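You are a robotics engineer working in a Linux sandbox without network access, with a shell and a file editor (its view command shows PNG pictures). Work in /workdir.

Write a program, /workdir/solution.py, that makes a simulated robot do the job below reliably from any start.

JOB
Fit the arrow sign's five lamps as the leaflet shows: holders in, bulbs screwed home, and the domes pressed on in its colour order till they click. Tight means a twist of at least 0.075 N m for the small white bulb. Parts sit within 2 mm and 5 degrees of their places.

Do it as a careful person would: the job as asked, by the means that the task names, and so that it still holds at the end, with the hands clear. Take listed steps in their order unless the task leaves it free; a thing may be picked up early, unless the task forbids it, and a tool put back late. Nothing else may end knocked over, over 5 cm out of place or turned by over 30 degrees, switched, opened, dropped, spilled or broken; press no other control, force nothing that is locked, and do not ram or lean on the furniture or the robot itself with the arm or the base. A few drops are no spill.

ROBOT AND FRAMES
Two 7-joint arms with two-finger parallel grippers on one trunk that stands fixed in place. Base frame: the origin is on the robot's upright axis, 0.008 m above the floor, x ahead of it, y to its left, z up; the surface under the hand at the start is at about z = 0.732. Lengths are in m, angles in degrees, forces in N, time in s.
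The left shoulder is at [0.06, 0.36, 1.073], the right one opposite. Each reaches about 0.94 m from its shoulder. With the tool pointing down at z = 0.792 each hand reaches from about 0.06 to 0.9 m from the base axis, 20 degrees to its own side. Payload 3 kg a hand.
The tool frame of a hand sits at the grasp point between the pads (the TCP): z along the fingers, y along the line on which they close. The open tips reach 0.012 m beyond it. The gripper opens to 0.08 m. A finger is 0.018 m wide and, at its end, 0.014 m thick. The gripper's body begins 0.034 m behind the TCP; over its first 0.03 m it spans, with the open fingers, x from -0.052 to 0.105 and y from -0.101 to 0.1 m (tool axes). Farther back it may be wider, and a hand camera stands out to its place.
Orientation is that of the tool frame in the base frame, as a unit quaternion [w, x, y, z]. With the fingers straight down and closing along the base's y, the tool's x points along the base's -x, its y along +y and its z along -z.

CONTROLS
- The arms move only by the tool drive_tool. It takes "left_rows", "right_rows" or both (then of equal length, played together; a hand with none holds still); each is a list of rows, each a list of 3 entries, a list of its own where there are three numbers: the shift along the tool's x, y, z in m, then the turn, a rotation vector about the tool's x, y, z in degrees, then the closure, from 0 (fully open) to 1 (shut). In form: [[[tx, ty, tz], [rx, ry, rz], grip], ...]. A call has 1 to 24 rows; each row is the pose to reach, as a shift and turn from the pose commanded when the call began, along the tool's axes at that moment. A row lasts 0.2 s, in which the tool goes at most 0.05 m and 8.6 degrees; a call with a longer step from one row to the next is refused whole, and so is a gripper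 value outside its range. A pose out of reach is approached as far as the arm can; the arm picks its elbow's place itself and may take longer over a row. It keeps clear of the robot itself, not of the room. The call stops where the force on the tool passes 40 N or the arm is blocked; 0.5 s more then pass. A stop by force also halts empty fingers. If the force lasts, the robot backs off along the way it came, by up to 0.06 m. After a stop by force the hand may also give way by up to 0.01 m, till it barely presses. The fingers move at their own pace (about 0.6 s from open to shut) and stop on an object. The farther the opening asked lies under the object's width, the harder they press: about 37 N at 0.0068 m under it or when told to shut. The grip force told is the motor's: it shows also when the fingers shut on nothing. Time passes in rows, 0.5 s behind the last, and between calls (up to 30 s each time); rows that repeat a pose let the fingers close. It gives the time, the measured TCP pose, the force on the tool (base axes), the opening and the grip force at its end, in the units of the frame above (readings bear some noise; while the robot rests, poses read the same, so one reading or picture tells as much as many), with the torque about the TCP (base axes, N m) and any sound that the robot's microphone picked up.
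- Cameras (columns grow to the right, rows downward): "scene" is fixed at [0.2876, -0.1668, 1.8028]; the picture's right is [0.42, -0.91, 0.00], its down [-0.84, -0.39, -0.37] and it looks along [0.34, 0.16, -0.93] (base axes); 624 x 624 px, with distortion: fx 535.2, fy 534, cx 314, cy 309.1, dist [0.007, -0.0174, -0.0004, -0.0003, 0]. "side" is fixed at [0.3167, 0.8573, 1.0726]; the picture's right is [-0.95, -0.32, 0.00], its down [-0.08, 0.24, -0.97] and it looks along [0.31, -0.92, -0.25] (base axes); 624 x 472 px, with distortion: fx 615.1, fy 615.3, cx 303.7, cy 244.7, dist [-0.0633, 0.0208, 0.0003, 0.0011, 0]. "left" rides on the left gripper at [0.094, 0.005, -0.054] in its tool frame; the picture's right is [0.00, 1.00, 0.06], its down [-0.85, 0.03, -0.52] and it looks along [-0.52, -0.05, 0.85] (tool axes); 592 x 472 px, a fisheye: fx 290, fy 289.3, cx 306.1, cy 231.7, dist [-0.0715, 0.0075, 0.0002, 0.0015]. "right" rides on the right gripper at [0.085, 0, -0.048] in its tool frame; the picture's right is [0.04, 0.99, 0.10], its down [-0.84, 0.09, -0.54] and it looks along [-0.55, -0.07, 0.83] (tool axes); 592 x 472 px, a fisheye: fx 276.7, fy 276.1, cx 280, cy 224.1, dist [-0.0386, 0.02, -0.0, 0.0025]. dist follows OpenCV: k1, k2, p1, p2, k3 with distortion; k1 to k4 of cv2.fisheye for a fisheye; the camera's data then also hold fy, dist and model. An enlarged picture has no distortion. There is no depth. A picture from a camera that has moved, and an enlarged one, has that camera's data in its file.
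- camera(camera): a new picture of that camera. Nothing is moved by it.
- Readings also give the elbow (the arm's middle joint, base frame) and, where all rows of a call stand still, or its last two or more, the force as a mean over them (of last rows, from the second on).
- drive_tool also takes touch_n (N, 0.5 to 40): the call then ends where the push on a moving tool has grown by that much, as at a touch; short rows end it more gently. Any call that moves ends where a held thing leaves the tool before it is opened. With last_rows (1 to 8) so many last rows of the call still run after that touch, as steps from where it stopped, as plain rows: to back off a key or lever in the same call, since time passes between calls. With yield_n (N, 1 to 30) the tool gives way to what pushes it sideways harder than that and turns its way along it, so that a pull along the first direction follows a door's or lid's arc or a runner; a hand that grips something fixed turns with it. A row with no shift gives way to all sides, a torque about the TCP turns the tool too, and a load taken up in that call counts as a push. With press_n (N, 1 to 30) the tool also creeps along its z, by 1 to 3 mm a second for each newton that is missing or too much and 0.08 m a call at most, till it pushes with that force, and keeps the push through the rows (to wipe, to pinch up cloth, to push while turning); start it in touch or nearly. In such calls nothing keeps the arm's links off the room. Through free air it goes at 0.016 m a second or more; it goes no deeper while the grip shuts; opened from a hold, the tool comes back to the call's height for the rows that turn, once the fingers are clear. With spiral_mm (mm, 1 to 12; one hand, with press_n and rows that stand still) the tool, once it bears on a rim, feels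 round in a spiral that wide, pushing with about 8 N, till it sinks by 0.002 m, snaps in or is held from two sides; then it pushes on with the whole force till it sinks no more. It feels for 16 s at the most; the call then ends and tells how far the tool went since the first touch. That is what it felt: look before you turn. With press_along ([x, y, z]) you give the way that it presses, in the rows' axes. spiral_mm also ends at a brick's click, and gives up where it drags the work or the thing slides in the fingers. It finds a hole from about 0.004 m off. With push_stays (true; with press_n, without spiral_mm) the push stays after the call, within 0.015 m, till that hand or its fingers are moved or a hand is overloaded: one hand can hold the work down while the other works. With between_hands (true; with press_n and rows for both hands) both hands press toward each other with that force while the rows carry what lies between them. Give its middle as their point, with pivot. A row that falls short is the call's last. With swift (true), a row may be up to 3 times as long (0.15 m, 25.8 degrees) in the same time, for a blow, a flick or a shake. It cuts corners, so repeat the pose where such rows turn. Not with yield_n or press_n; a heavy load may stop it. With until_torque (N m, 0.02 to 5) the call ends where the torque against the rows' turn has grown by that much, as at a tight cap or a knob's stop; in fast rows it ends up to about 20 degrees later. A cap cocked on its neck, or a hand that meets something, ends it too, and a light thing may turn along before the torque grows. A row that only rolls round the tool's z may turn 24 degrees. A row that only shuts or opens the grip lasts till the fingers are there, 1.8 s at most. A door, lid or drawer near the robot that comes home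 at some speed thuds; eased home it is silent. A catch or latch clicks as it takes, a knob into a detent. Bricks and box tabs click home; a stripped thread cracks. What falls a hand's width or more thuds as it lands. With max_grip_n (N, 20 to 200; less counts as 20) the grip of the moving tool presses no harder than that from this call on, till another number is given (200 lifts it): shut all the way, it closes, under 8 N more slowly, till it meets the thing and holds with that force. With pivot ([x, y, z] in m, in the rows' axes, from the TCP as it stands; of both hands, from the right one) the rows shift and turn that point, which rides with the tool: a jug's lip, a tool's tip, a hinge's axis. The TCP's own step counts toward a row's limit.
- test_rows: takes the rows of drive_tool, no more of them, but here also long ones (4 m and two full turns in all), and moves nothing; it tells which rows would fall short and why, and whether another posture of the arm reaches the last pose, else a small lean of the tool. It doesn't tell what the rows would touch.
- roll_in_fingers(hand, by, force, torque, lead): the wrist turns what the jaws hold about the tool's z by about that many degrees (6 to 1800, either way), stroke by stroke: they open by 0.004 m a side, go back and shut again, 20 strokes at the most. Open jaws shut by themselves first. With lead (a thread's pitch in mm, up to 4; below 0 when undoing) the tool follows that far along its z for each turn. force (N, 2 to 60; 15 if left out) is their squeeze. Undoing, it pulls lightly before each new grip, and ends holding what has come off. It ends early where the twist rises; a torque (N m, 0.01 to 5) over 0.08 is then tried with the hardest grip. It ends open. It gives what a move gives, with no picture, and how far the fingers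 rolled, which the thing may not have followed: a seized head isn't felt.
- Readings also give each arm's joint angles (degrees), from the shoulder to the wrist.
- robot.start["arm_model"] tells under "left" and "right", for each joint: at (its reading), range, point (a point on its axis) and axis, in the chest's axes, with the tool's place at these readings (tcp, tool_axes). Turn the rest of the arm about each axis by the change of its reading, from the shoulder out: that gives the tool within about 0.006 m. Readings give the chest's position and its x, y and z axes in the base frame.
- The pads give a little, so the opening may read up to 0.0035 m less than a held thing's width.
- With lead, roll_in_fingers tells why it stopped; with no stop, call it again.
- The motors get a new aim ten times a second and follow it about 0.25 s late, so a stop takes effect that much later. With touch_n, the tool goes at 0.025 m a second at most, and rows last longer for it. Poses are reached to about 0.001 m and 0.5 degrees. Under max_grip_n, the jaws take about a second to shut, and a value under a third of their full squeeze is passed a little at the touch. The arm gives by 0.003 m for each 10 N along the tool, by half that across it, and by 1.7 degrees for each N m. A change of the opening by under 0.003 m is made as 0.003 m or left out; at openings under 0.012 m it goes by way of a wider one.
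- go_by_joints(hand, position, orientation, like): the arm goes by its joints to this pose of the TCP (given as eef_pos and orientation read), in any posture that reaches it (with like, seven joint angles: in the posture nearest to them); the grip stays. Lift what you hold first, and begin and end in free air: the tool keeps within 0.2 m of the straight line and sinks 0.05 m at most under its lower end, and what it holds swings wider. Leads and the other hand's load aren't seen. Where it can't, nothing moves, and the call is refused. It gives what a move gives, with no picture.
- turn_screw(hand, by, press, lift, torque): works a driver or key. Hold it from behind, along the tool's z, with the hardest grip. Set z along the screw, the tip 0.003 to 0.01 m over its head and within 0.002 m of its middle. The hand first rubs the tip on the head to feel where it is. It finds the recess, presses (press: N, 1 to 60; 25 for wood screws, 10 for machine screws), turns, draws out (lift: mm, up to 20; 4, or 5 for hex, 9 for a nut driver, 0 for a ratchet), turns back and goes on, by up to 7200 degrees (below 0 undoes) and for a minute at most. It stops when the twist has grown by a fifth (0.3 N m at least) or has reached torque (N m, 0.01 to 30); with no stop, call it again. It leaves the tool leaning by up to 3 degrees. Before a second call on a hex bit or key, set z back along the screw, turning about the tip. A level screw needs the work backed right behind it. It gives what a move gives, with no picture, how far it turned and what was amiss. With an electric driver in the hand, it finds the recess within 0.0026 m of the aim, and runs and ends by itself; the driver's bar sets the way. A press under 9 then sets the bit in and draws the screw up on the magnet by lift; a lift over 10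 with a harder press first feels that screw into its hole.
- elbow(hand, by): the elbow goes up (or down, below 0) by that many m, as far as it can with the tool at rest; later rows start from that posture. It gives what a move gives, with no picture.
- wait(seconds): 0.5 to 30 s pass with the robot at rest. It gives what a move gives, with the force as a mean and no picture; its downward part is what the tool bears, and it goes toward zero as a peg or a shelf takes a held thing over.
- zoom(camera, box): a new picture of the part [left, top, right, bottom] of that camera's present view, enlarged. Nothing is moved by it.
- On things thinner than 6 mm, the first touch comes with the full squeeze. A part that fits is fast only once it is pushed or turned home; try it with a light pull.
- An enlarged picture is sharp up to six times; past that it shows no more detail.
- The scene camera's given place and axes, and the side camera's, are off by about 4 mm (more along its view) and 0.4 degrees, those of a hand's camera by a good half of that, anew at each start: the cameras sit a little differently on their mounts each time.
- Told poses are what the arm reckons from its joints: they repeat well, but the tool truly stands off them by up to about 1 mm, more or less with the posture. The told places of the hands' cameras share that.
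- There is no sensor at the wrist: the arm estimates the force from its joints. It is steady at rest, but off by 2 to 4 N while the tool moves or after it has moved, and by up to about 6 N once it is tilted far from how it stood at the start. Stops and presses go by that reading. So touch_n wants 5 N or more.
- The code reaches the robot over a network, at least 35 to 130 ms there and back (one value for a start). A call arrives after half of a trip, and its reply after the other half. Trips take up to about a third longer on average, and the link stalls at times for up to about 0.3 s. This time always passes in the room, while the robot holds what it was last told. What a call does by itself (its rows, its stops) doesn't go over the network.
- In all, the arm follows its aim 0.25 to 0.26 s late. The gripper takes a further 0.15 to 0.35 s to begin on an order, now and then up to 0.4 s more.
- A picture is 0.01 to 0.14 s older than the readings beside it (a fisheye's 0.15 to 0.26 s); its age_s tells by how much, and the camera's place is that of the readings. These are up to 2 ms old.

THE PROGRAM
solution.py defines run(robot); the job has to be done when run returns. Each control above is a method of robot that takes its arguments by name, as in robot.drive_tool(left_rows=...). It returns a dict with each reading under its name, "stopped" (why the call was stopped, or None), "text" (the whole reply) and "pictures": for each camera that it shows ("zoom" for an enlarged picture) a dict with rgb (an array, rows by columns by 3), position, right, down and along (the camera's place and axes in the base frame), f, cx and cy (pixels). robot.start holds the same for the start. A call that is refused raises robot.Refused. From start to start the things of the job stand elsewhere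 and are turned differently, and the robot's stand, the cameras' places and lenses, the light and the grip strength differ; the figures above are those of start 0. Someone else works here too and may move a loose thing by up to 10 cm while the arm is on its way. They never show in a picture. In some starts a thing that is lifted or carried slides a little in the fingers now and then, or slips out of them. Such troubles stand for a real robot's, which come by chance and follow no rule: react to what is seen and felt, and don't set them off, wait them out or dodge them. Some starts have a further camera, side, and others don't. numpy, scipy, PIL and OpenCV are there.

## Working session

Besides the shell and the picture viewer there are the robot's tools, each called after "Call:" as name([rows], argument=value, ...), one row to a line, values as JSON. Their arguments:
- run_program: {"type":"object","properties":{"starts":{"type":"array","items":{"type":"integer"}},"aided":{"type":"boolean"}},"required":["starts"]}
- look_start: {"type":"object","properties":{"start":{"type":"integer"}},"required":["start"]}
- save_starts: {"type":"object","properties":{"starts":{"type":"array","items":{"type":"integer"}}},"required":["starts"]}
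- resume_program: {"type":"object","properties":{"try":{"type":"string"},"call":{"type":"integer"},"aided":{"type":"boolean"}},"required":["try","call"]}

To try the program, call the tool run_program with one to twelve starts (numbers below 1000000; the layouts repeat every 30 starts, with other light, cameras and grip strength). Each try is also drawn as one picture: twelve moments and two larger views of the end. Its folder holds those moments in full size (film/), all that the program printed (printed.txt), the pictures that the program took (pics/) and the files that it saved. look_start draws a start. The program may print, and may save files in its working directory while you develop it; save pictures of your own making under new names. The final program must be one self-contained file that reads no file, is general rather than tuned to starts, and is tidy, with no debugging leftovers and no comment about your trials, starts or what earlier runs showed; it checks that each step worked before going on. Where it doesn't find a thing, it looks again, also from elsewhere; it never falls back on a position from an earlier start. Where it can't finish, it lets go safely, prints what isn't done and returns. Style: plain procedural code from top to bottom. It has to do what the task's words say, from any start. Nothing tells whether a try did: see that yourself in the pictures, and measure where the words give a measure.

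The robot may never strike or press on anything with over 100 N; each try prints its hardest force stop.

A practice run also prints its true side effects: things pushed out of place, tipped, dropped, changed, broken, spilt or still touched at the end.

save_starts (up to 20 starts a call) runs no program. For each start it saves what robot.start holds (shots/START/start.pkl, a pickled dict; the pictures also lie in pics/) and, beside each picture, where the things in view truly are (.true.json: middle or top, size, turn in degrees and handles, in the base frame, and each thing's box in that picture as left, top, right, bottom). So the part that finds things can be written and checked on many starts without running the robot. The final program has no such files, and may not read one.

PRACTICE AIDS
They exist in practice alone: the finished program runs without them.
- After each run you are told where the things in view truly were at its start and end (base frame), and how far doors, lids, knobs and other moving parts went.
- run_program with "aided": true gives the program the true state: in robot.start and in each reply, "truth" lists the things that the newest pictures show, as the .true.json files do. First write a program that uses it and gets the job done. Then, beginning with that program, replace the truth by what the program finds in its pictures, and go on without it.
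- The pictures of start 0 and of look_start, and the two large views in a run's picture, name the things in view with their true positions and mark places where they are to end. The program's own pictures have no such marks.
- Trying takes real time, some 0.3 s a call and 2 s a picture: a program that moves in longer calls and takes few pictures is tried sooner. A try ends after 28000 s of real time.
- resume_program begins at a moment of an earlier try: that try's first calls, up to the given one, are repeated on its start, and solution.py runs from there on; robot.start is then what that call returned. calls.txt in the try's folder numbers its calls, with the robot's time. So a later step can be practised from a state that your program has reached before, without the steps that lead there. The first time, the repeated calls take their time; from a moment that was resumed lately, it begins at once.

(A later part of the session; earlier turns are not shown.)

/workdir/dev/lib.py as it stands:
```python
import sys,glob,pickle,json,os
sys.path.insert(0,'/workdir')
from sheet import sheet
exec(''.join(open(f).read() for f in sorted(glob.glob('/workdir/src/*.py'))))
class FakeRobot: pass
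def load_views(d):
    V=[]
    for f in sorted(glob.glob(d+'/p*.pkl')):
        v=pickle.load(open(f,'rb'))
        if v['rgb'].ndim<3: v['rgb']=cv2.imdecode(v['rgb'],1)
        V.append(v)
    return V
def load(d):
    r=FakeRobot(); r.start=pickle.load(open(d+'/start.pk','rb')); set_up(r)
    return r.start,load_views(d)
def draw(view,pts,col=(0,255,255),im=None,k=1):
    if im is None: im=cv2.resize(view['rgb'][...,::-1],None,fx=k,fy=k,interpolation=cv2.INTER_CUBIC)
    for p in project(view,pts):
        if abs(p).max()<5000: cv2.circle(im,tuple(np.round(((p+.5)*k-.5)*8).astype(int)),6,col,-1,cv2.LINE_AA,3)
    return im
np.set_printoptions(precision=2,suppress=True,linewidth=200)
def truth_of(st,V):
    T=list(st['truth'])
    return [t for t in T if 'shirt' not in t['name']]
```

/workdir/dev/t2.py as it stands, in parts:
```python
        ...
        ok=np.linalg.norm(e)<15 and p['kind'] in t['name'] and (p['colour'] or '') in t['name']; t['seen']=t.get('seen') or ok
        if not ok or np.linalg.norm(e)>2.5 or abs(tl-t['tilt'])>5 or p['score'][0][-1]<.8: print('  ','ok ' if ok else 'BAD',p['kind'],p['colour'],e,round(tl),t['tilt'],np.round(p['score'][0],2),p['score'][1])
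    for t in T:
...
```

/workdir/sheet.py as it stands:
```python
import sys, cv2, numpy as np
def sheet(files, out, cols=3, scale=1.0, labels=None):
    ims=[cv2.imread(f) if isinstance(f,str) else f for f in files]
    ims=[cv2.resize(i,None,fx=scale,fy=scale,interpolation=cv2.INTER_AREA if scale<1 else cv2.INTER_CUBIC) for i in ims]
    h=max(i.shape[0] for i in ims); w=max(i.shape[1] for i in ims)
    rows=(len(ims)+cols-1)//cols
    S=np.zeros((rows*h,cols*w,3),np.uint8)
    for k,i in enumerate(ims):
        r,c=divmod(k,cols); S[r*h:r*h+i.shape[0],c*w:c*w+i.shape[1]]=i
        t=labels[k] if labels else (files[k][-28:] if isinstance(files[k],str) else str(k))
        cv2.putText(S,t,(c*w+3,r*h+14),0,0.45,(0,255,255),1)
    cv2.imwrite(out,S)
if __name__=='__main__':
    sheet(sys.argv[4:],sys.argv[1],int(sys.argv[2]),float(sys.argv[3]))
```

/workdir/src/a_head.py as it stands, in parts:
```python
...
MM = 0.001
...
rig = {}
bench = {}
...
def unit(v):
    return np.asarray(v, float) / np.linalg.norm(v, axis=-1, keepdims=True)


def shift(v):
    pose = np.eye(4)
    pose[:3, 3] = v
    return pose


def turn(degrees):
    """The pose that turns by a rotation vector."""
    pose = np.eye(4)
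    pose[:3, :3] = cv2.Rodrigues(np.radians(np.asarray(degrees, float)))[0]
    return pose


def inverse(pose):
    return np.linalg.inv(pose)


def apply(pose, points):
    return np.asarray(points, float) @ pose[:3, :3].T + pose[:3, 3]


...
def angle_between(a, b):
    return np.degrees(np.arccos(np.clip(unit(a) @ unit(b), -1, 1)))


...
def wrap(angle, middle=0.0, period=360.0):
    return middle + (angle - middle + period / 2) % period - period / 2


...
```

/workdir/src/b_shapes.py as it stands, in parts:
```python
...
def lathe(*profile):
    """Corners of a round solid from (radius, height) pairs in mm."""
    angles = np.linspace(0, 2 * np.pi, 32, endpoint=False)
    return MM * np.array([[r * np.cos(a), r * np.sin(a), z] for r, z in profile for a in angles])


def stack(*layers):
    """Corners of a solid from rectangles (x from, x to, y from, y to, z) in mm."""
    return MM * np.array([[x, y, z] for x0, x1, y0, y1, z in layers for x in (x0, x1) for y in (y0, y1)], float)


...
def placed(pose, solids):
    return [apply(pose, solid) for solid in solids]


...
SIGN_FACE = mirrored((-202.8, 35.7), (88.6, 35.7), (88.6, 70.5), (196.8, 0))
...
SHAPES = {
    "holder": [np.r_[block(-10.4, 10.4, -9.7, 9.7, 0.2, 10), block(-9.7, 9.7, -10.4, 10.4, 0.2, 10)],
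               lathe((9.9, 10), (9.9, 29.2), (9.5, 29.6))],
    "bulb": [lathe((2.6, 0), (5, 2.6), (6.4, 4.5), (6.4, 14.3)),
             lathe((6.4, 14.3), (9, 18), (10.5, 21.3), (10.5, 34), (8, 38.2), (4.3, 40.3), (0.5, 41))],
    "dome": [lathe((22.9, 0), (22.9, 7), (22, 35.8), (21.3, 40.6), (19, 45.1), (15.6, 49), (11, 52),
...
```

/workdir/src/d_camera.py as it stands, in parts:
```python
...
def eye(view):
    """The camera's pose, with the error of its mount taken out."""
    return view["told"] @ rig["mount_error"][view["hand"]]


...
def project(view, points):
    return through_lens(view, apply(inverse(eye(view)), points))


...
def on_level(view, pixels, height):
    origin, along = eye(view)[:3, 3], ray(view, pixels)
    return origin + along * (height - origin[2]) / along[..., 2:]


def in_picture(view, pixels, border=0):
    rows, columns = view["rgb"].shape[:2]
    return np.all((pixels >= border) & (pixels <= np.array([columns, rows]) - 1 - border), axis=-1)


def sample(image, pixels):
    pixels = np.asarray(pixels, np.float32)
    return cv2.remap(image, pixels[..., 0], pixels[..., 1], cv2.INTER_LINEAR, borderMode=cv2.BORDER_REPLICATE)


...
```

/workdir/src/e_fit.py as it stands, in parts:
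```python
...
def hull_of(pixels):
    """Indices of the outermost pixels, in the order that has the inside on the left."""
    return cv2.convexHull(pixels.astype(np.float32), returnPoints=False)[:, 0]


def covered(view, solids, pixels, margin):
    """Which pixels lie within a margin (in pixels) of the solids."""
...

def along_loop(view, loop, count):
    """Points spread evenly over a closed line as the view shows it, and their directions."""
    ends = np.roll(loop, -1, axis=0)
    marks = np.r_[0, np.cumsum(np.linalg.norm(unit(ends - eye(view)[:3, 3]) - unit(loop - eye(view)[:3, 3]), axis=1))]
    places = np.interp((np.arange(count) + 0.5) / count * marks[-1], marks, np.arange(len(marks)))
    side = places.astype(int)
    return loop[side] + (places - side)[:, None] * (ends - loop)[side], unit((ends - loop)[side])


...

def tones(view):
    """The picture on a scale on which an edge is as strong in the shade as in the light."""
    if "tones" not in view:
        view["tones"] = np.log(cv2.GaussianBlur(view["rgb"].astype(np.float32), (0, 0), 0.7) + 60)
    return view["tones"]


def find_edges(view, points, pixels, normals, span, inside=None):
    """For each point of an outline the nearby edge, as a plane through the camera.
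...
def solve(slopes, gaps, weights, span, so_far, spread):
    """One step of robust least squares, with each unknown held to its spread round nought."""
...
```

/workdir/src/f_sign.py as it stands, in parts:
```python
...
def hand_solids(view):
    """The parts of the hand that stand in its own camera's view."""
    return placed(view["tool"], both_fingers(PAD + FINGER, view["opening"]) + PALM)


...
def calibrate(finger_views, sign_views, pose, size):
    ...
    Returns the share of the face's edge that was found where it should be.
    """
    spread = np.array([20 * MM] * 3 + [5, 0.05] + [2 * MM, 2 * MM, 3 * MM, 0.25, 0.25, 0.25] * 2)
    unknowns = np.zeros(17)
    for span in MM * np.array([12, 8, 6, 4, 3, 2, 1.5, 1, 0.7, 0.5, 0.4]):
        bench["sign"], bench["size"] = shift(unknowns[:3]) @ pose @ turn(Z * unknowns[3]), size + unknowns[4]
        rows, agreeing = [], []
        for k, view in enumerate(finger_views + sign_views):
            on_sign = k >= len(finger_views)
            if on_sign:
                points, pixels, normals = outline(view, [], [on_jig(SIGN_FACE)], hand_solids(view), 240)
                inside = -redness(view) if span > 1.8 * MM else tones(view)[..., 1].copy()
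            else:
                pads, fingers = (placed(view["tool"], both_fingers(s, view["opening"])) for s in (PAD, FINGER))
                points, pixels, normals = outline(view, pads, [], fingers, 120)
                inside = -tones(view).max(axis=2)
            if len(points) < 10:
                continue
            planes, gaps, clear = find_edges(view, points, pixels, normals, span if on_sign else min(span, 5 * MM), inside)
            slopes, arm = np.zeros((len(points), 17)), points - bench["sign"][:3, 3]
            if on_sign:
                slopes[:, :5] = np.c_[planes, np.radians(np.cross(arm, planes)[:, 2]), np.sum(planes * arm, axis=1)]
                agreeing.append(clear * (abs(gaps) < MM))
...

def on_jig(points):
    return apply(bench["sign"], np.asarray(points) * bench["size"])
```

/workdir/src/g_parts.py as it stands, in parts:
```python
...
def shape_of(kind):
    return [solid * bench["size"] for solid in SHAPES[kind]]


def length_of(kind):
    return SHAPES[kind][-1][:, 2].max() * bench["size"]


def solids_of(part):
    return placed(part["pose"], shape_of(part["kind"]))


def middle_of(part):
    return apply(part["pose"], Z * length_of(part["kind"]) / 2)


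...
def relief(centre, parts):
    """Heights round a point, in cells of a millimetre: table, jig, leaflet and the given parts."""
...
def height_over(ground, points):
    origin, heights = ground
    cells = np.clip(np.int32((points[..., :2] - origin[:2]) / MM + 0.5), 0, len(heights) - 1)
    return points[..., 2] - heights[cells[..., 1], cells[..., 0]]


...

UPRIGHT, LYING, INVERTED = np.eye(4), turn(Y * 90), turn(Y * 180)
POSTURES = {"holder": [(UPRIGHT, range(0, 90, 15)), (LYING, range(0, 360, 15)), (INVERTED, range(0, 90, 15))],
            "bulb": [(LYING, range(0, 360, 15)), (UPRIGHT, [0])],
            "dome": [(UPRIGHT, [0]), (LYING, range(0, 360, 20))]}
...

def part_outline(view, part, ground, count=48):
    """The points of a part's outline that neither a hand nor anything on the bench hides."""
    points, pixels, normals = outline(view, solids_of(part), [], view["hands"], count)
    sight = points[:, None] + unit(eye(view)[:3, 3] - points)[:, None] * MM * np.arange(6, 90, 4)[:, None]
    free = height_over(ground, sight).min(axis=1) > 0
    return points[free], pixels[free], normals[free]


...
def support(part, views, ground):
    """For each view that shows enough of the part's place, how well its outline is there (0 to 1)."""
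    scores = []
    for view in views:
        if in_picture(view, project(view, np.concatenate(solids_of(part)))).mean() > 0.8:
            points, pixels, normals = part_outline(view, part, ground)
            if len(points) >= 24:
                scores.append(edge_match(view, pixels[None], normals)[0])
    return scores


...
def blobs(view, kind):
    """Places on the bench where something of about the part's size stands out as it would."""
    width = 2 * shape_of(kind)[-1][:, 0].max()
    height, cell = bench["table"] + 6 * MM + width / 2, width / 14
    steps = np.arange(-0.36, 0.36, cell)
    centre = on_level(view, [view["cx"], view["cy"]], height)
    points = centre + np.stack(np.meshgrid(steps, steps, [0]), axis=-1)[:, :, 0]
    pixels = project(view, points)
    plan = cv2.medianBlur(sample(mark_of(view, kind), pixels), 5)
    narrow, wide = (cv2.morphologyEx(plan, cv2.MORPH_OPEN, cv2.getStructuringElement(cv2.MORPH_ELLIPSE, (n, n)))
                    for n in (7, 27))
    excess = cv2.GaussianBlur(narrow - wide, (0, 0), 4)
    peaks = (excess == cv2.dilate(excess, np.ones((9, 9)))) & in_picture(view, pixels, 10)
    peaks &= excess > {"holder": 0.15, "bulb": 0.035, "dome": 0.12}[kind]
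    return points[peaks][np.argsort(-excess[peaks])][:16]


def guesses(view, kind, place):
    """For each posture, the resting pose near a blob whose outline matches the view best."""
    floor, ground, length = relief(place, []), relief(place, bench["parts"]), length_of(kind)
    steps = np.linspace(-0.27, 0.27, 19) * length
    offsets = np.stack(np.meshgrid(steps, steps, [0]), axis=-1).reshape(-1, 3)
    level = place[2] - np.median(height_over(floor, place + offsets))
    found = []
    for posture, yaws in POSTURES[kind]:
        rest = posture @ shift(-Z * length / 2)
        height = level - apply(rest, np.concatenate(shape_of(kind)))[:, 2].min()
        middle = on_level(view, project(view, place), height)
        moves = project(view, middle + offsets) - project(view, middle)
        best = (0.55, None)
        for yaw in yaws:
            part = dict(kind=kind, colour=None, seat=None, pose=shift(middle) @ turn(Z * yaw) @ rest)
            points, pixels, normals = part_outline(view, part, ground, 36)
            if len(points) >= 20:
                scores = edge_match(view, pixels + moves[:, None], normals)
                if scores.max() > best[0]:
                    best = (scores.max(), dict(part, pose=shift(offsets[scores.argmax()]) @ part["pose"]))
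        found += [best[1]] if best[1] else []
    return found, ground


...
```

View /workdir/tmp/a.png

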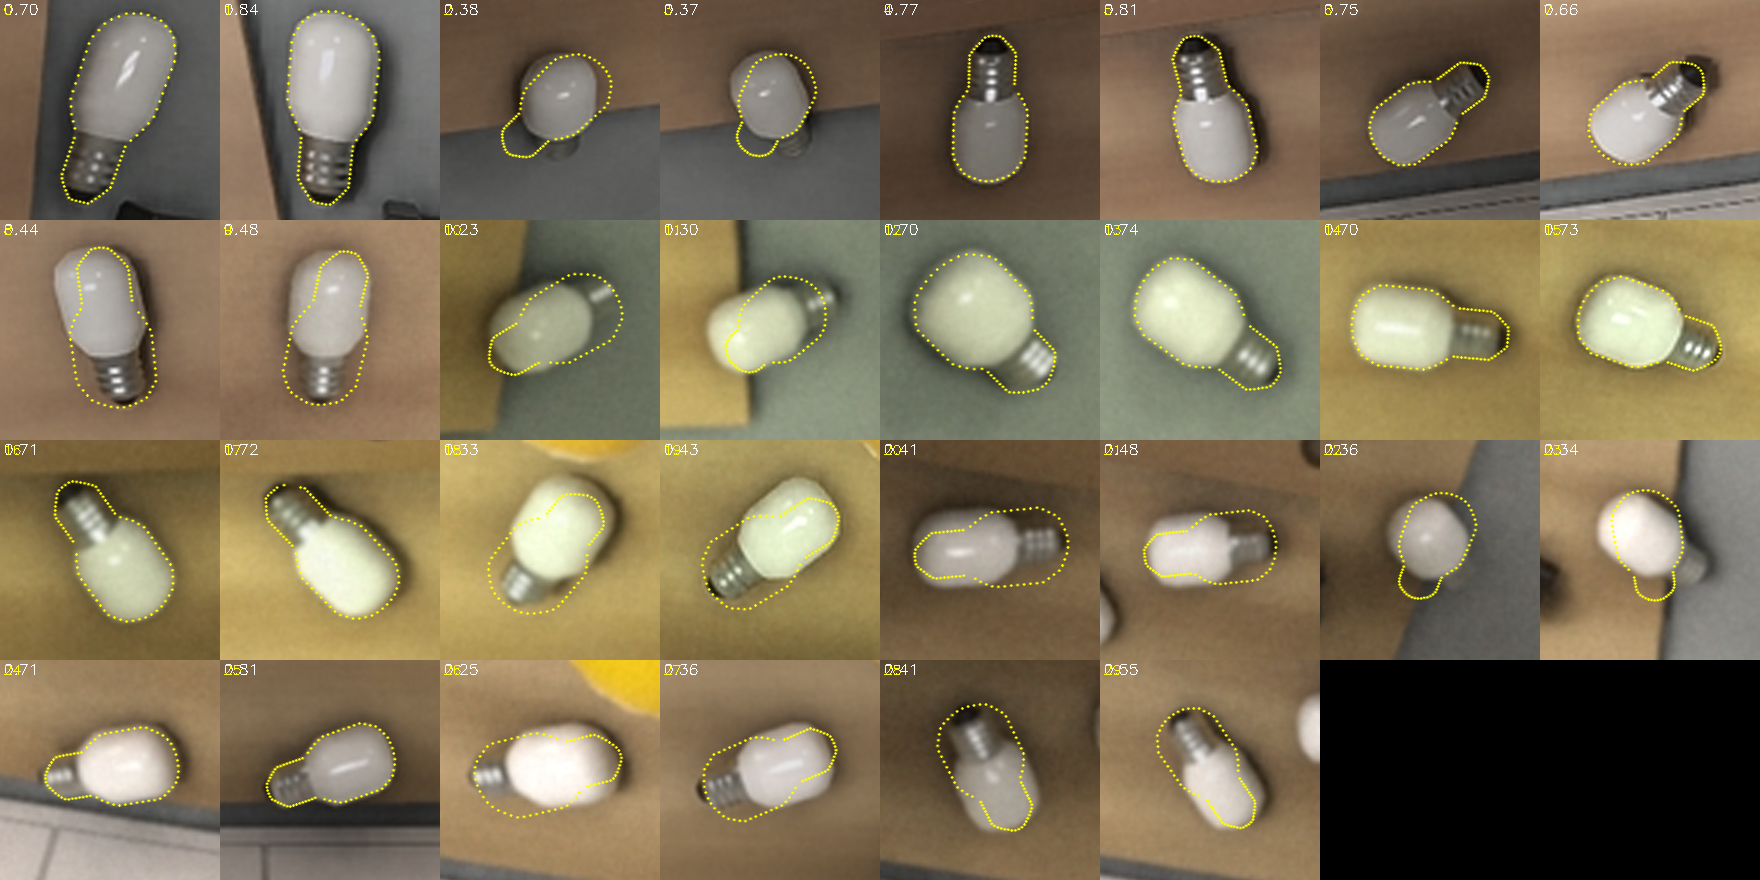

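```bash
cd /workdir && python3 - <<'E'
import re
s=open('src/e_fit.py').read()
a=s.index("def along_loop"); b=s.index("def tones")
s=s[:a]+'''def along_loop(view, loop, spacing):
    """Points spread evenly over a closed line as the view shows it, and their directions."""
    sides = np.roll(loop, -1, axis=0) - loop
    sight = unit(loop - eye(view)[:3, 3])
    marks = np.r_[0, np.cumsum(np.linalg.norm(sides - sight * np.sum(sides * sight, axis=1)[:, None], axis=1))]
    places = np.interp(np.arange(spacing / 2, marks[-1], spacing), marks, np.arange(len(marks)))
    side = np.minimum(places.astype(int), len(loop) - 1)
    return loop[side] + (places - side)[:, None] * sides[side], unit(sides[side])


def outline(view, solids, loops, screens, spacing):
    """The visible points of the solids' outline and of loops, with their outward normals in the picture.

    A loop comes with a point behind it: it shows where it faces the camera as seen from there.
    """
    points, directions = [], []
    for k, solid in enumerate(solids):
        on_loop, along = along_loop(view, solid[hull_of(project(view, solid))], spacing)
        free = ~covered(view, solids[:k] + solids[k + 1:], project(view, on_loop), 0.5)
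        points.append(on_loop[free])
        directions.append(along[free])
    for loop, behind in loops:
        on_loop, along = along_loop(view, loop, spacing)
        free = np.sum(unit(on_loop - behind) * unit(eye(view)[:3, 3] - on_loop), axis=1) > 0.15
        points.append(on_loop[free])
        directions.append(along[free])
    points, directions = np.concatenate(points), np.concatenate(directions)
    pixels = project(view, points)
    along = project(view, points + 0.1 * MM * directions) - pixels + 1e-9
    margin = 1.2 * MM * view["f"] / np.linalg.norm(points - eye(view)[:3, 3], axis=1)
    seen = in_picture(view, pixels, 4) & ~covered(view, screens, pixels, margin)
    return points[seen], pixels[seen], unit(np.c_[along[:, 1], -along[:, 0]])[seen]


'''+s[b:]
open('src/e_fit.py','w').write(s)
s=open('src/f_sign.py').read()
s=s.replace("outline(view, [], [on_jig(SIGN_FACE)], hand_solids(view), 240)","outline(view, [], [(on_sign(SIGN_FACE), on_sign(-Z))], view[\"hands\"], 3.5 * MM)")
s=s.replace("outline(view, pads, [], fingers, 120)","outline(view, pads, [], fingers, 0.6 * MM)")
s=s.replace("on_sign = k","of_sign = k").replace("if on_sign","if of_sign").replace("def on_jig","def on_sign")
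open('src/f_sign.py','w').write(s)
s=open('src/b_shapes.py').read()
s=s.rstrip()+'''
# Where the colour changes on a part, and a point behind that line.
SEAMS = {"holder": [], "bulb": [(lathe((6.4, 14.3)), Z * 15.5 * MM)], "dome": []}


'''
open('src/b_shapes.py','w').write(s)
s=open('src/g_parts.py').read()
s=s.replace('''def part_outline(view, part, ground, count=48):''','''def part_outline(view, part, ground):''')
s=s.replace('''    points, pixels, normals = outline(view, solids_of(part), [], view["hands"], count)
''','''    seams = [placed(part["pose"], [p * bench["size"] for p in seam]) for seam in SEAMS[part["kind"]]]
    points, pixels, normals = outline(view, solids_of(part), seams, view["hands"], length_of(part["kind"]) / 24)
''').replace("part_outline(view, part, ground, 36)","part_outline(view, part, ground)")
s=s.replace('''"bulb": [(LYING, range(0, 360, 15)), (UPRIGHT, [0])]''','''"bulb": [(LYING, range(0, 360, 15)), (PROPPED, range(0, 360, 20)), (UPRIGHT, [0])]''').replace("UPRIGHT, LYING, INVERTED = np.eye(4), turn(Y * 90)","UPRIGHT, PROPPED, LYING, INVERTED = np.eye(4), turn(Y * 62), turn(Y * 90)")
s=s.replace("    return points[peaks][np.argsort","    EX.extend((kind,p,e) for p,e in zip(points[peaks],excess[peaks]))\n    return points[peaks][np.argsort").replace("> 0.72","> 0.66")
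open('src/g_parts.py','w').write(s)
s=open('dev/t2.py').read()
s=s.replace("LOG=[];","LOG=[]; EX=[];").replace(",24)[0]",")[0][::2]").replace("np.linalg.norm(e)>2.5 or abs(tl-t['tilt'])>5 or p['score'][0][-1]<.8","np.linalg.norm(e)>5 or abs(tl-t['tilt'])>8 or p['score'][0][-1]<.73")
s=s.replace("    ims=[]\n","""    for k in SHAPES:
        tr=[[e for kk,p,e in EX if kk==k and np.linalg.norm(p-t['centre'])<.022] for t in T if k in t['name']]
        fa=[e for kk,p,e in EX if kk==k and not any(np.linalg.norm(p-t['centre'])<.03 for t in T)]
        print('   ex',k,np.round(sorted(sum(tr,[]))[:4],2),round(min(max(x) for x in tr),2),np.percentile(fa or [0],[50,75,90]).round(2),len(fa))
    ims=[]
""")
open('dev/t2.py','w').write(s)
E
python3 dev/t2.py 5 30 1 2 11 & python3 dev/t2.py 13 14 19 25 28 > tmp/o2.txt; wait; cat tmp/o2.txt
```

```text
start 5 16 357 28.1
   ok  bulb None [ 0.46  0.23 -0.7 ] 90 90 [0.36 0.72 0.72] 3
   ok  bulb None [-0.01 -0.83  0.11] 91 90 [0.44 0.6  0.71] 3
   false [0.33 0.35 0.37 0.53]
   ex holder [0.23 0.28 0.39 0.39] 0.46 [0.22 0.26 0.33] 204
   ex bulb [0.08 0.3  0.32 0.35] 0.37 [0.1  0.27 0.51] 472
   ex dome [0.3  0.34 0.38 0.42] 0.42 [0.23 0.28 0.3 ] 17
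start 30 15 362 29.6
   ok  bulb None [-2.22 -0.3  -5.3 ] 56 90 [0.74 0.77 0.77] 3
   ok  bulb None [0.23 0.27 0.51] 92 90 [0.66 0.67 0.72] 3
   false [0.39 0.4  0.42 0.47]
   ex holder [0.42 0.44 0.46 0.46] 0.64 [0.22 0.28 0.32] 183
   ex bulb [0.34 0.36 0.38 0.41] 0.38 [0.1  0.26 0.52] 500
   ex dome [0.12 0.19 0.2  0.24] 0.19 [0.2  0.25 0.28] 23
start 1 15 372 28.9
   ok  bulb None [-0.31  0.63  0.65] 90 90 [0.56 0.68] 3
   ok  bulb None [0.1  0.13 0.81] 91 90 [0.71 0.72] 3
   ok  bulb None [-0.7   0.14  1.83] 93 90 [0.66 0.71] 2
   false [0.33 0.37 0.43 0.57]
   ex holder [0.34 0.51 0.53 0.53] 0.56 [0.24 0.29 0.34] 159
   ex bulb [0.32 0.46 0.47 0.47] 0.46 [0.1  0.27 0.56] 514
   ex dome [0.14 0.14 0.2  0.24] 0.14 [0.27 0.34 0.37] 34
start 2 16 348 27.7
   ok  bulb None [-2.29  0.18 -1.18] 80 90 [0.7  0.72] 3
   ok  bulb None [-0.24  1.36 -1.78] 88 90 [0.39 0.64 0.7 ] 3
   ok  bulb None [-0.25  0.55 -3.15] 78 90 [0.47 0.71 0.73] 3
   false [0.4  0.45 0.47 0.49]
   ex holder [0.26 0.27 0.36 0.38] 0.5 [0.23 0.28 0.33] 162
   ex bulb [0.31 0.33 0.33 0.34] 0.33 [0.11 0.25 0.49] 478
   ex dome [0.26 0.28 0.4  0.43] 0.28 [0.28 0.3  0.31] 21
start 11 15 369 29.5
   ok  bulb None [-0.22  0.09 -0.56] 90 90 [0.64 0.7 ] 3
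   ok  bulb None [-0.43 -0.49 -0.38] 89 90 [0.31 0.59 0.69] 4
   BAD bulb None [-0.34  1.76 -3.92] 7 0 [0.41 0.68] 7
   MISSED small white bulb [0.824, 0.358, 0.758] 90 [array([0.57, 0.52]), array([0.57, 0.61, 0.48]), array([0.62, 0.62, 0.14])]
   false [0.33 0.36 0.36 0.68]
   ex holder [0.22 0.27 0.3  0.37] 0.56 [0.22 0.27 0.32] 225
   ex bulb [0.41 0.44 0.49 0.51] 0.49 [0.11 0.29 0.53] 554
   ex dome [0.23 0.28 0.32 0.38] 0.28 [0.22 0.29 0.32] 23
start 13 15 367 28.0
   ok  bulb None [-1.98  0.54 -0.32] 78 90 [0.69 0.75] 6
   ok  bulb None [-1.03  0.72 -2.18] 77 89 [0.49 0.77 0.77] 3
   ok  bulb None [-0.64  1.22 -1.8 ] 90 90 [0.33 0.72 0.73] 3
   false [0.45 0.45 0.46 0.5 ]
   ex holder [0.19 0.28 0.45 0.54] 0.75 [0.2  0.25 0.32] 177
   ex bulb [0.28 0.34 0.5  0.53] 0.34 [0.1  0.29 0.54] 500
   ex dome [0.29 0.36 0.44 0.45] 0.5 [0.19 0.31 0.33] 26
start 14 15 365 28.1
   ok  bulb None [-0.7  -0.11 -0.24] 91 90 [0.53 0.72] 7
   ok  bulb None [-0.5   0.15 -0.93] 89 90 [0.7 0.7] 3
   ok  bulb None [-1.29  0.12 -0.68] 91 90 [0.71 0.71] 4
   ok  bulb None [ 0.09  0.69 -2.52] 106 105 [0.68 0.7 ] 2
   false [0.38 0.38 0.51 0.58]
   ex holder [0.25 0.3  0.31 0.32] 0.34 [0.24 0.29 0.35] 222
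   ex bulb [0.37 0.47 0.48 0.52] 0.53 [0.1  0.28 0.5 ] 539
   ex dome [0.14 0.14 0.29 0.31] 0.14 [0.23 0.25 0.3 ] 26
start 19 15 366 28.8
   ok  bulb None [-0.42 -0.08  0.48] 91 90 [0.63 0.71] 3
   false [0.44 0.46 0.49 0.55]
   ex holder [0.32 0.32 0.34 0.36] 0.38 [0.23 0.28 0.34] 186
   ex bulb [0.41 0.45 0.46 0.46] 0.48 [0.11 0.34 0.57] 487
   ex dome [0.26 0.3  0.38 0.41] 0.3 [0.18 0.22 0.23] 31
start 25 14 369 29.2
   ok  bulb None [ 1.67  1.06 -3.38] 54 90 [0.49 0.7  0.71] 4
   ok  bulb None [ 0.64  0.47 -0.92] 89 90 [0.23 0.65 0.67] 3
   MISSED small white bulb [0.783, 0.08, 0.755] 90 [array([0.66, 0.6 ]), array([0.66, 0.6 , 0.52]), array([0.65, 0.58, 0.53]), array([], dtype=float64)]
   false [0.43 0.43 0.44 0.46]
   ex holder [0.41 0.41 0.44 0.48] 0.67 [0.21 0.26 0.33] 236
   ex bulb [0.45 0.49 0.51 0.51] 0.51 [0.1  0.28 0.5 ] 559
   ex dome [0.19 0.21 0.23 0.27] 0.23 [0.18 0.24 0.27] 22
start 28 15 359 28.2
   ok  bulb None [-0.37  0.22 -0.31] 92 90 [0.52 0.65 0.7 ] 2
   ok  bulb None [-0.14 -0.03 -1.81] 91 90 [0.63 0.71] 3
   ok  bulb None [-0.61  1.08  0.08] 93 90 [0.37 0.63 0.66] 3
   false [0.37 0.38 0.4  0.53]
   ex holder [0.35 0.37 0.4  0.4 ] 0.49 [0.22 0.28 0.33] 144
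   ex bulb [0.28 0.29 0.35 0.45] 0.35 [0.1  0.29 0.54] 446
   ex dome [0.22 0.28 0.31 0.33] 0.28 [0.29 0.34 0.39] 24
```

```bash
cd /workdir && python3 - <<'E'
s=open('src/g_parts.py').read()
a=s.index("HUES =")
s=s[:a]+'''KINDS = {"red": "dome", "yellow": "dome", "green": "dome", "blue": "dome", "black": "holder", "white": "bulb"}
HUES = {"red": 357, "yellow": 43, "green": 130, "blue": 220}
# The mix of red, green and blue in which each colour stands out from the bench.
MARKS = {"red": (1, -1, 0), "yellow": (0.3, 0.7, -1), "green": (-0.8, 1, -0.2), "blue": (-0.7, -0.3, 1),
         "black": (-0.6, -0.3, -0.1), "white": (0, 0, 1)}
RESTING = np.array([10 * MM, 10 * MM, 2 * MM, 4, 4, 30])
WELL_SEEN = 0.66


def part_outline(view, part, ground):
    """The points of a part's outline that neither a hand nor anything on the bench hides.

    With them come their weights: a bulb's bare screw shows poorly and counts for little.
    """
    seams = [placed(part["pose"], [p * bench["size"] for p in seam]) for seam in SEAMS[part["kind"]]]
    points, pixels, normals = outline(view, solids_of(part), seams, view["hands"], length_of(part["kind"]) / 24)
    sight = points[:, None] + unit(eye(view)[:3, 3] - points)[:, None] * MM * np.arange(6, 90, 4)[:, None]
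    free = height_over(ground, sight).min(axis=1) > 0
    on_screw = (part["kind"] == "bulb") & (apply(inverse(part["pose"]), points)[:, 2] < 13 * MM)
    return points[free], pixels[free], normals[free], np.where(on_screw, 0.3, 1.0)[free]


def fit(part, views, ground, spread=RESTING, axes=np.eye(3), spans=(3, 2, 1.5, 1, 0.7, 0.5)):
    """The part with its pose fitted to the views; spread is how far it may shift and turn along the axes."""
    middle, unknowns, fitted = middle_of(part), np.zeros(6), dict(part)
    for span in MM * np.array(spans):
        rows = []
        for view in views:
            points, pixels, normals, weights = part_outline(view, fitted, ground)
            if len(points) > 8:
                planes, gaps, clear = find_edges(view, points, pixels, normals, span)
                slopes = np.c_[planes @ axes, np.radians(np.cross(points - middle_of(fitted), planes)) @ axes]
                rows.append((slopes, gaps, weights * clear / (0.6 * MM) ** 2))
        if rows:
            unknowns += solve(*(np.concatenate(r) for r in zip(*rows)), span, unknowns, spread)
        fitted["pose"] = shift(middle + axes @ unknowns[:3]) @ turn(axes @ unknowns[3:]) @ shift(-middle) @ part["pose"]
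    return fitted


def grain(view):
    """The direction of the edge at each pixel, as a doubled angle whose length fades with the contrast."""
    if "grain" not in view:
        right, down = (cv2.Sobel(tones(view), cv2.CV_32F, *order, scale=1 / 8) for order in ((1, 0), (0, 1)))
        sums = np.dstack([p.sum(axis=2) for p in (right ** 2 - down ** 2, 2 * right * down, right ** 2 + down ** 2)])
        sums = cv2.GaussianBlur(sums, (0, 0), 0.6)
        view["grain"] = sums[..., :2] / (sums[..., 2:] + 6 * np.median(sums[..., 2]) + 0.01 ** 2)
    return view["grain"]


def edge_match(view, pixels, normals, weights):
    doubled = np.c_[normals[:, 0] ** 2 - normals[:, 1] ** 2, 2 * normals[:, 0] * normals[:, 1]]
    return np.einsum("spk,pk->s", sample(grain(view), pixels), doubled * weights[:, None]) / weights.sum()


def colour_in(view, part):
    """The name of the colour that the view shows at the part's place."""
    body = solids_of(part)[-1]
    inside = sample(view["rgb"], project(view, (body + body.mean(axis=0)) / 2)[None])
    hue, saturation, value = cv2.cvtColor(np.float32(np.median(inside, axis=1)[None]), cv2.COLOR_RGB2HSV)[0, 0]
    if value < 70 and (saturation < 0.7 or part["kind"] == "holder"):
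        return "black"
    return "white" if saturation < 0.42 else min(HUES, key=lambda name: abs(wrap(hue - HUES[name])))


def support(part, views, ground):
    """How well the views show the part's outline (0 to 1); None if none shows enough of its place."""
    scores = []
    for view in views:
        if in_picture(view, project(view, np.concatenate(solids_of(part)))).mean() > 0.8:
            _, pixels, normals, weights = part_outline(view, part, ground)
            if weights.sum() >= 20:
                scores.append(edge_match(view, pixels[None], normals, weights)[0])
    return np.mean(scores) if scores else None


def blobs(view, colour):
    """Places on the bench where something of the colour and of about the right size stands out."""
    width = 2 * shape_of(KINDS[colour])[-1][:, 0].max()
    steps = np.arange(-0.36, 0.36, width / 14)
    centre = on_level(view, [view["cx"], view["cy"]], bench["table"] + 6 * MM + width / 2)
    points = centre + np.stack(np.meshgrid(steps, steps, [0]), axis=-1)[:, :, 0]
    pixels = project(view, points)
    plan = cv2.medianBlur(sample(tones(view) @ np.float32(MARKS[colour]), pixels), 5)
    narrow, wide = (cv2.morphologyEx(plan, cv2.MORPH_OPEN, cv2.getStructuringElement(cv2.MORPH_ELLIPSE, (n, n)))
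                    for n in (7, 27))
    excess = cv2.GaussianBlur(narrow - wide, (0, 0), 4)
    peaks = (excess == cv2.dilate(excess, np.ones((9, 9)))) & (excess > 0.12) & in_picture(view, pixels, 10)
    EX.extend((colour,p,e) for p,e in zip(points[peaks],excess[peaks]))
    return points[peaks][np.argsort(-excess[peaks])][:24]


def guesses(view, colour, place, ground):
    """For each posture, the resting pose near a place whose outline matches the view best."""
    kind, found = KINDS[colour], []
    steps = np.linspace(-0.27, 0.27, 19) * length_of(kind)
    offsets = np.stack(np.meshgrid(steps, steps, [0]), axis=-1).reshape(-1, 3)
    level = place[2] - np.median(height_over(ground, place + offsets))
    for posture, yaws in POSTURES[kind] if level < bench["table"] + 40 * MM else []:
        rest = posture @ shift(-Z * length_of(kind) / 2)
        middle = on_level(view, project(view, place), level - apply(rest, np.concatenate(shape_of(kind)))[:, 2].min())
        moves = project(view, middle + offsets) - project(view, middle)
        best = (0.5, None)
        for yaw in yaws:
            part = dict(kind=kind, colour=colour, seat=None, pose=shift(middle) @ turn(Z * yaw) @ rest)
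            _, pixels, normals, weights = part_outline(view, part, ground)
            if weights.sum() >= 20:
                scores = edge_match(view, pixels + moves[:, None], normals, weights)
                if scores.max() > best[0]:
                    best = (scores.max(), dict(part, pose=shift(offsets[scores.argmax()]) @ part["pose"]))
        found += [best[1]] if best[1] else []
    return found


def best_fit(candidates, views, ground):
    """The candidate that the views bear out best, fitted; None if they bear out none."""
    fitted = [fit(part, views, ground, spans=(5, 4, 3, 2, 1.5, 1, 0.7)) for part in candidates]
    scores = [support(part, views, ground) or 0 for part in fitted]
    LOG.append((fitted, scores))
    return dict(fitted[np.argmax(scores)], score=scores) if fitted and max(scores) > WELL_SEEN else None


def discover(views, colours):
    """Add the parts of these colours that the views show and that are not known yet."""
    for colour in colours:
        for view in views:
            for place in blobs(view, colour):
                known = [solid for part in bench["parts"] for solid in solids_of(part)]
                if not covered(view, known + view["hands"], project(view, place[None]), 1)[0]:
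                    ground = relief(place, bench["parts"])
                    showing = [v for v in views if in_picture(v, project(v, place), 10)]
                    part = best_fit(guesses(view, colour, place, ground), showing, ground)
                    if part and colour_in(view, part) == colour and height_over(ground, middle_of(part)) > 0:
                        bench["parts"].append(part)


'''
open('src/g_parts.py','w').write(s)
E
cat > dev/t2.py <<'E'
exec(open('dev/lib.py').read())
import time
for s in sys.argv[1:]:
    d=f'runs/010_start{s}'; st,V=load(d); b,rig['mount_error']=pickle.load(open(d+'/cal.pk','rb')); bench.update(b)
    bench.update(jig=bench['sign'],parts=[],table=bench['sign'][2,3]+TABLE_LEVEL*bench['size'])
    for v in V: v['hands']=hand_solids(v)
    S=[v for v in V if 'model' not in v and v['id'] not in (0,1,13,14,9,22)]
    LOG=[]; EX=[]; t0=time.time(); discover(S,KINDS); print('start',s,len(bench['parts']),len(LOG),round(time.time()-t0,1))
    T=[t for t in truth_of(st,V) if 'sign' not in t['name']]
    for p in bench['parts']:
        t=min(T,key=lambda t:np.linalg.norm(middle_of(p)-t['centre'])); e=(middle_of(p)-t['centre'])/MM; tl=angle_between(p['pose'][:3,2],Z)
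        ok=np.linalg.norm(e)<15 and p['kind'] in t['name'] and p['colour'] in t['name'] and not t.get('seen'); t['seen']=t.get('seen') or ok
        if not ok or np.linalg.norm(e)>5 or abs(tl-t['tilt'])>10 or max(p['score'])<.76: print('  ','ok ' if ok else 'BAD',p['colour'],e,round(tl),t['tilt'],np.round(p['score'],2))
    L=[(p,c) for l in LOG for p,c in zip(*l)]
    for t in T:
        if not t.get('seen'): print('   MISSED',t['name'],t['centre'],t['tilt'],[round(c,2) for p,c in L if p['colour'] in t['name'] and np.linalg.norm(middle_of(p)-t['centre'])<.03])
    print('   false',sorted([(round(float(c),2),p['colour']) for p,c in L if not any(np.linalg.norm(middle_of(p)-t['centre'])<.03 for t in T)])[-2:], 'ex',{k:round(float(min(max([e for kk,p,e in EX if kk==k and np.linalg.norm(p-t['centre'])<.022] or [0]) for t in T if k in t['name'])),2) for k in KINDS})
E
python3 dev/t2.py 5 30 1 2 11 & python3 dev/t2.py 13 14 19 25 28 > tmp/o2.txt; wait; cat tmp/o2.txt
```

```text
start 5 15 514 35.8
   ok  green [ 0.32 -1.84 -5.07] 13 13 [0.88 0.5 ]
   ok  white [ 0.45  0.32 -0.56] 92 90 [0.74 0.64 0.29]
   ok  white [ 0.59 -0.84 -1.3 ] 65 90 [0.71 0.71 0.35]
   false [(0.45, 'black'), (0.45, 'blue')] ex {'red': 0.81, 'yellow': 0.52, 'green': 0.42, 'blue': 0.83, 'black': 0.46, 'white': 0.37}
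start 30 15 511 34.4
   false [(0.47, 'black'), (0.53, 'black')] ex {'red': 0.54, 'yellow': 0.52, 'green': 0.45, 'blue': 0.81, 'black': 0.61, 'white': 0.38}
start 1 15 568 35.5
   ok  white [-0.18  0.78  0.4 ] 90 90 [0.69 0.63 0.2 ]
   ok  white [0.11 0.16 0.81] 91 90 [0.74 0.63 0.11]
   ok  white [-0.5   0.16  1.49] 92 90 [0.73 0.68 0.47]
   false [(0.42, 'black'), (0.43, 'black')] ex {'red': 0.72, 'yellow': 0.64, 'green': 0.51, 'blue': 0.92, 'black': 0.54, 'white': 0.46}
start 2 15 519 33.4
   ok  black [  0.69   3.51 -10.62] 1 0 [0.67 0.44 0.66]
   ok  white [-2.94 -0.13 -0.14] 65 90 [0.79 0.81 0.61]
   ok  white [-0.23  1.33 -1.63] 89 90 [0.73 0.69 0.31]
   false [(0.45, 'black'), (0.63, 'white')] ex {'red': 0.63, 'yellow': 0.46, 'green': 0.5, 'blue': 0.86, 'black': 0.47, 'white': 0.33}
start 11 15 581 40.0
   ok  white [-0.22  0.13 -0.68] 89 90 [0.74 0.68 0.27]
   ok  white [  6.77 -11.22  -0.48] 88 90 [0.69 0.69 0.3 ]
   ok  white [-0.92  0.29  0.07] 91 90 [0.69 0.59 0.31]
   ok  white [-1.78  1.1  -1.03] 64 77 [0.85 0.88 0.52]
   false [(0.51, 'black'), (0.52, 'blue')] ex {'red': 0.59, 'yellow': 0.67, 'green': 0.45, 'blue': 0.95, 'black': 0.56, 'white': 0.49}
start 13 13 550 38.2
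   MISSED black lamp holder [0.452, 0.136, 0.752] 0 [np.float64(0.88), np.float64(0.59), np.float64(0.54), np.float64(0.88), np.float64(0.41), np.float64(0.58), np.float64(0.88), np.float64(0.56), np.float64(0.57)]
   MISSED black lamp holder [0.521, 0.079, 0.76] 0 [np.float64(0.83), np.float64(0.46), np.float64(0.51), np.float64(0.82), np.float64(0.36), np.float64(0.51), np.float64(0.82), np.float64(0.31), np.float64(0.53)]
   false [(0.45, 'blue'), (0.46, 'blue')] ex {'red': 0.77, 'yellow': 0.67, 'green': 0.52, 'blue': 1.0, 'black': 0.72, 'white': 0.33}
start 14 14 543 35.0
   ok  white [-0.2  -1.61 -0.93] 62 90 [0.72 0.77]
   ok  white [-0.49  0.14 -0.4 ] 92 90 [0.75 0.72 0.25]
   ok  white [-0.8   0.75 -1.44] 67 90 [0.76 0.78 0.12]
   ok  white [ 0.74  0.1  -3.96] 92 105 [0.68 0.63 0.22]
   MISSED black lamp holder [0.502, 0.205, 0.753] 0 [np.float64(0.9), np.float64(0.49), np.float64(0.9), np.float64(0.44), np.float64(0.48)]
   false [(0.44, 'blue'), (0.63, 'black')] ex {'red': 0.66, 'yellow': 0.38, 'green': 0.51, 'blue': 0.86, 'black': 0.34, 'white': 0.53}
start 19 13 532 32.5
   BAD white [0.6  0.17 2.27] 4 0 [0.59 0.55 0.7 ]
   ok  white [-0.28 -0.03  0.54] 92 90 [0.75 0.39 0.43]
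   MISSED black lamp holder [0.353, 0.244, 0.755] 0 [np.float64(0.79), np.float64(0.43), np.float64(0.55), np.float64(0.87), np.float64(0.41), np.float64(0.48)]
   MISSED black lamp holder [0.458, 0.224, 0.755] 0 [np.float64(0.86), np.float64(0.5), np.float64(0.54), np.float64(0.86), np.float64(0.54)]
   MISSED black lamp holder [0.762, 0.244, 0.764] 0 [np.float64(0.9), np.float64(0.4), np.float64(0.37), np.float64(0.79), np.float64(0.49), np.float64(0.79), np.float64(0.3), np.float64(0.48)]
   false [(0.5, 'black'), (0.53, 'black')] ex {'red': 0.65, 'yellow': 0.56, 'green': 0.48, 'blue': 0.8, 'black': 0.37, 'white': 0.48}
start 25 15 534 34.2
   ok  white [-0.2  -0.28  0.44] 89 90 [0.74 0.71 0.28]
   ok  white [ 1.45 -0.8  -2.09] 65 90 [0.81 0.83 0.39]
   ok  white [ 1.1  -0.2  -1.24] 65 90 [0.77 0.78 0.37]
   ok  white [ 0.97  0.63 -1.26] 92 90 [0.69 0.63 0.21]
   false [(0.44, 'black'), (0.44, 'green')] ex {'red': 0.64, 'yellow': 0.64, 'green': 0.5, 'blue': 0.86, 'black': 0.63, 'white': 0.51}
start 28 14 488 31.2
   ok  white [-0.17  0.64 -0.26] 61 90 [0.68 0.68 0.31]
   ok  white [-0.6   1.04  0.1 ] 92 90 [0.7  0.66]
   MISSED black lamp holder [0.479, 0.108, 0.764] 0 [np.float64(0.81), np.float64(0.53), np.float64(0.51), np.float64(0.81), np.float64(0.56), np.float64(0.81), np.float64(0.28), np.float64(0.41)]
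   false [(0.47, 'black'), (0.49, 'green')] ex {'red': 0.67, 'yellow': 0.52, 'green': 0.46, 'blue': 0.91, 'black': 0.51, 'white': 0.35}
```

```bash
cd /workdir && cat >> dev/lib.py <<'E'
def crop(v,p,g,size=260):
    pts,px,nn,w=part_outline(v,p,g); c=project(v,middle_of(p)); k=size/(1.5*length_of(p['kind'])*v['f']/apply(inverse(eye(v)),middle_of(p))[2])
    M=np.array([[k,0,size/2-k*c[0]],[0,k,size/2-k*c[1]]]); im=cv2.warpAffine(v['rgb'][...,::-1].copy(),M,(size,size),flags=cv2.INTER_CUBIC)
    for q,n in zip(px,nn):
        e=edge_match(v,q[None,None],n[None],np.ones(1))[0]
        cv2.circle(im,tuple(np.int32(8*(M@np.r_[q,1]))),7,(0,255,0) if e>.7 else (0,255,255) if e>.3 else (0,0,255),-1,cv2.LINE_AA,3)
    if len(px): cv2.putText(im,f"{v.get('id')}: {edge_match(v,px[None],nn,w)[0]:.2f} n{w.sum():.0f}",(40,14),0,.5,(255,255,255))
    return im
E
cat > dev/t3.py <<'E'
exec(open('dev/lib.py').read())
ims=[]
for s in sys.argv[1:]:
    d=f'runs/010_start{s}'; st,V=load(d); b,rig['mount_error']=pickle.load(open(d+'/cal.pk','rb')); bench.update(b)
    bench.update(jig=bench['sign'],parts=[],table=bench['sign'][2,3]+TABLE_LEVEL*bench['size'])
    for v in V: v['hands']=hand_solids(v)
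    S=[v for v in V if 'model' not in v and v['id'] not in (0,1,13,14,9,22)]
    LOG=[];EX=[]; discover(S,['white'])
    for p in bench['parts']:
        if max(p['score'])<.75:
            for v in [v for v in S if in_picture(v,project(v,middle_of(p)),10)][:3]: ims.append(crop(v,p,relief(middle_of(p),[])))
sheet(ims,'tmp/a.png',6,1)
E
python3 dev/t3.py 11 1
```

```text
(no output)
```

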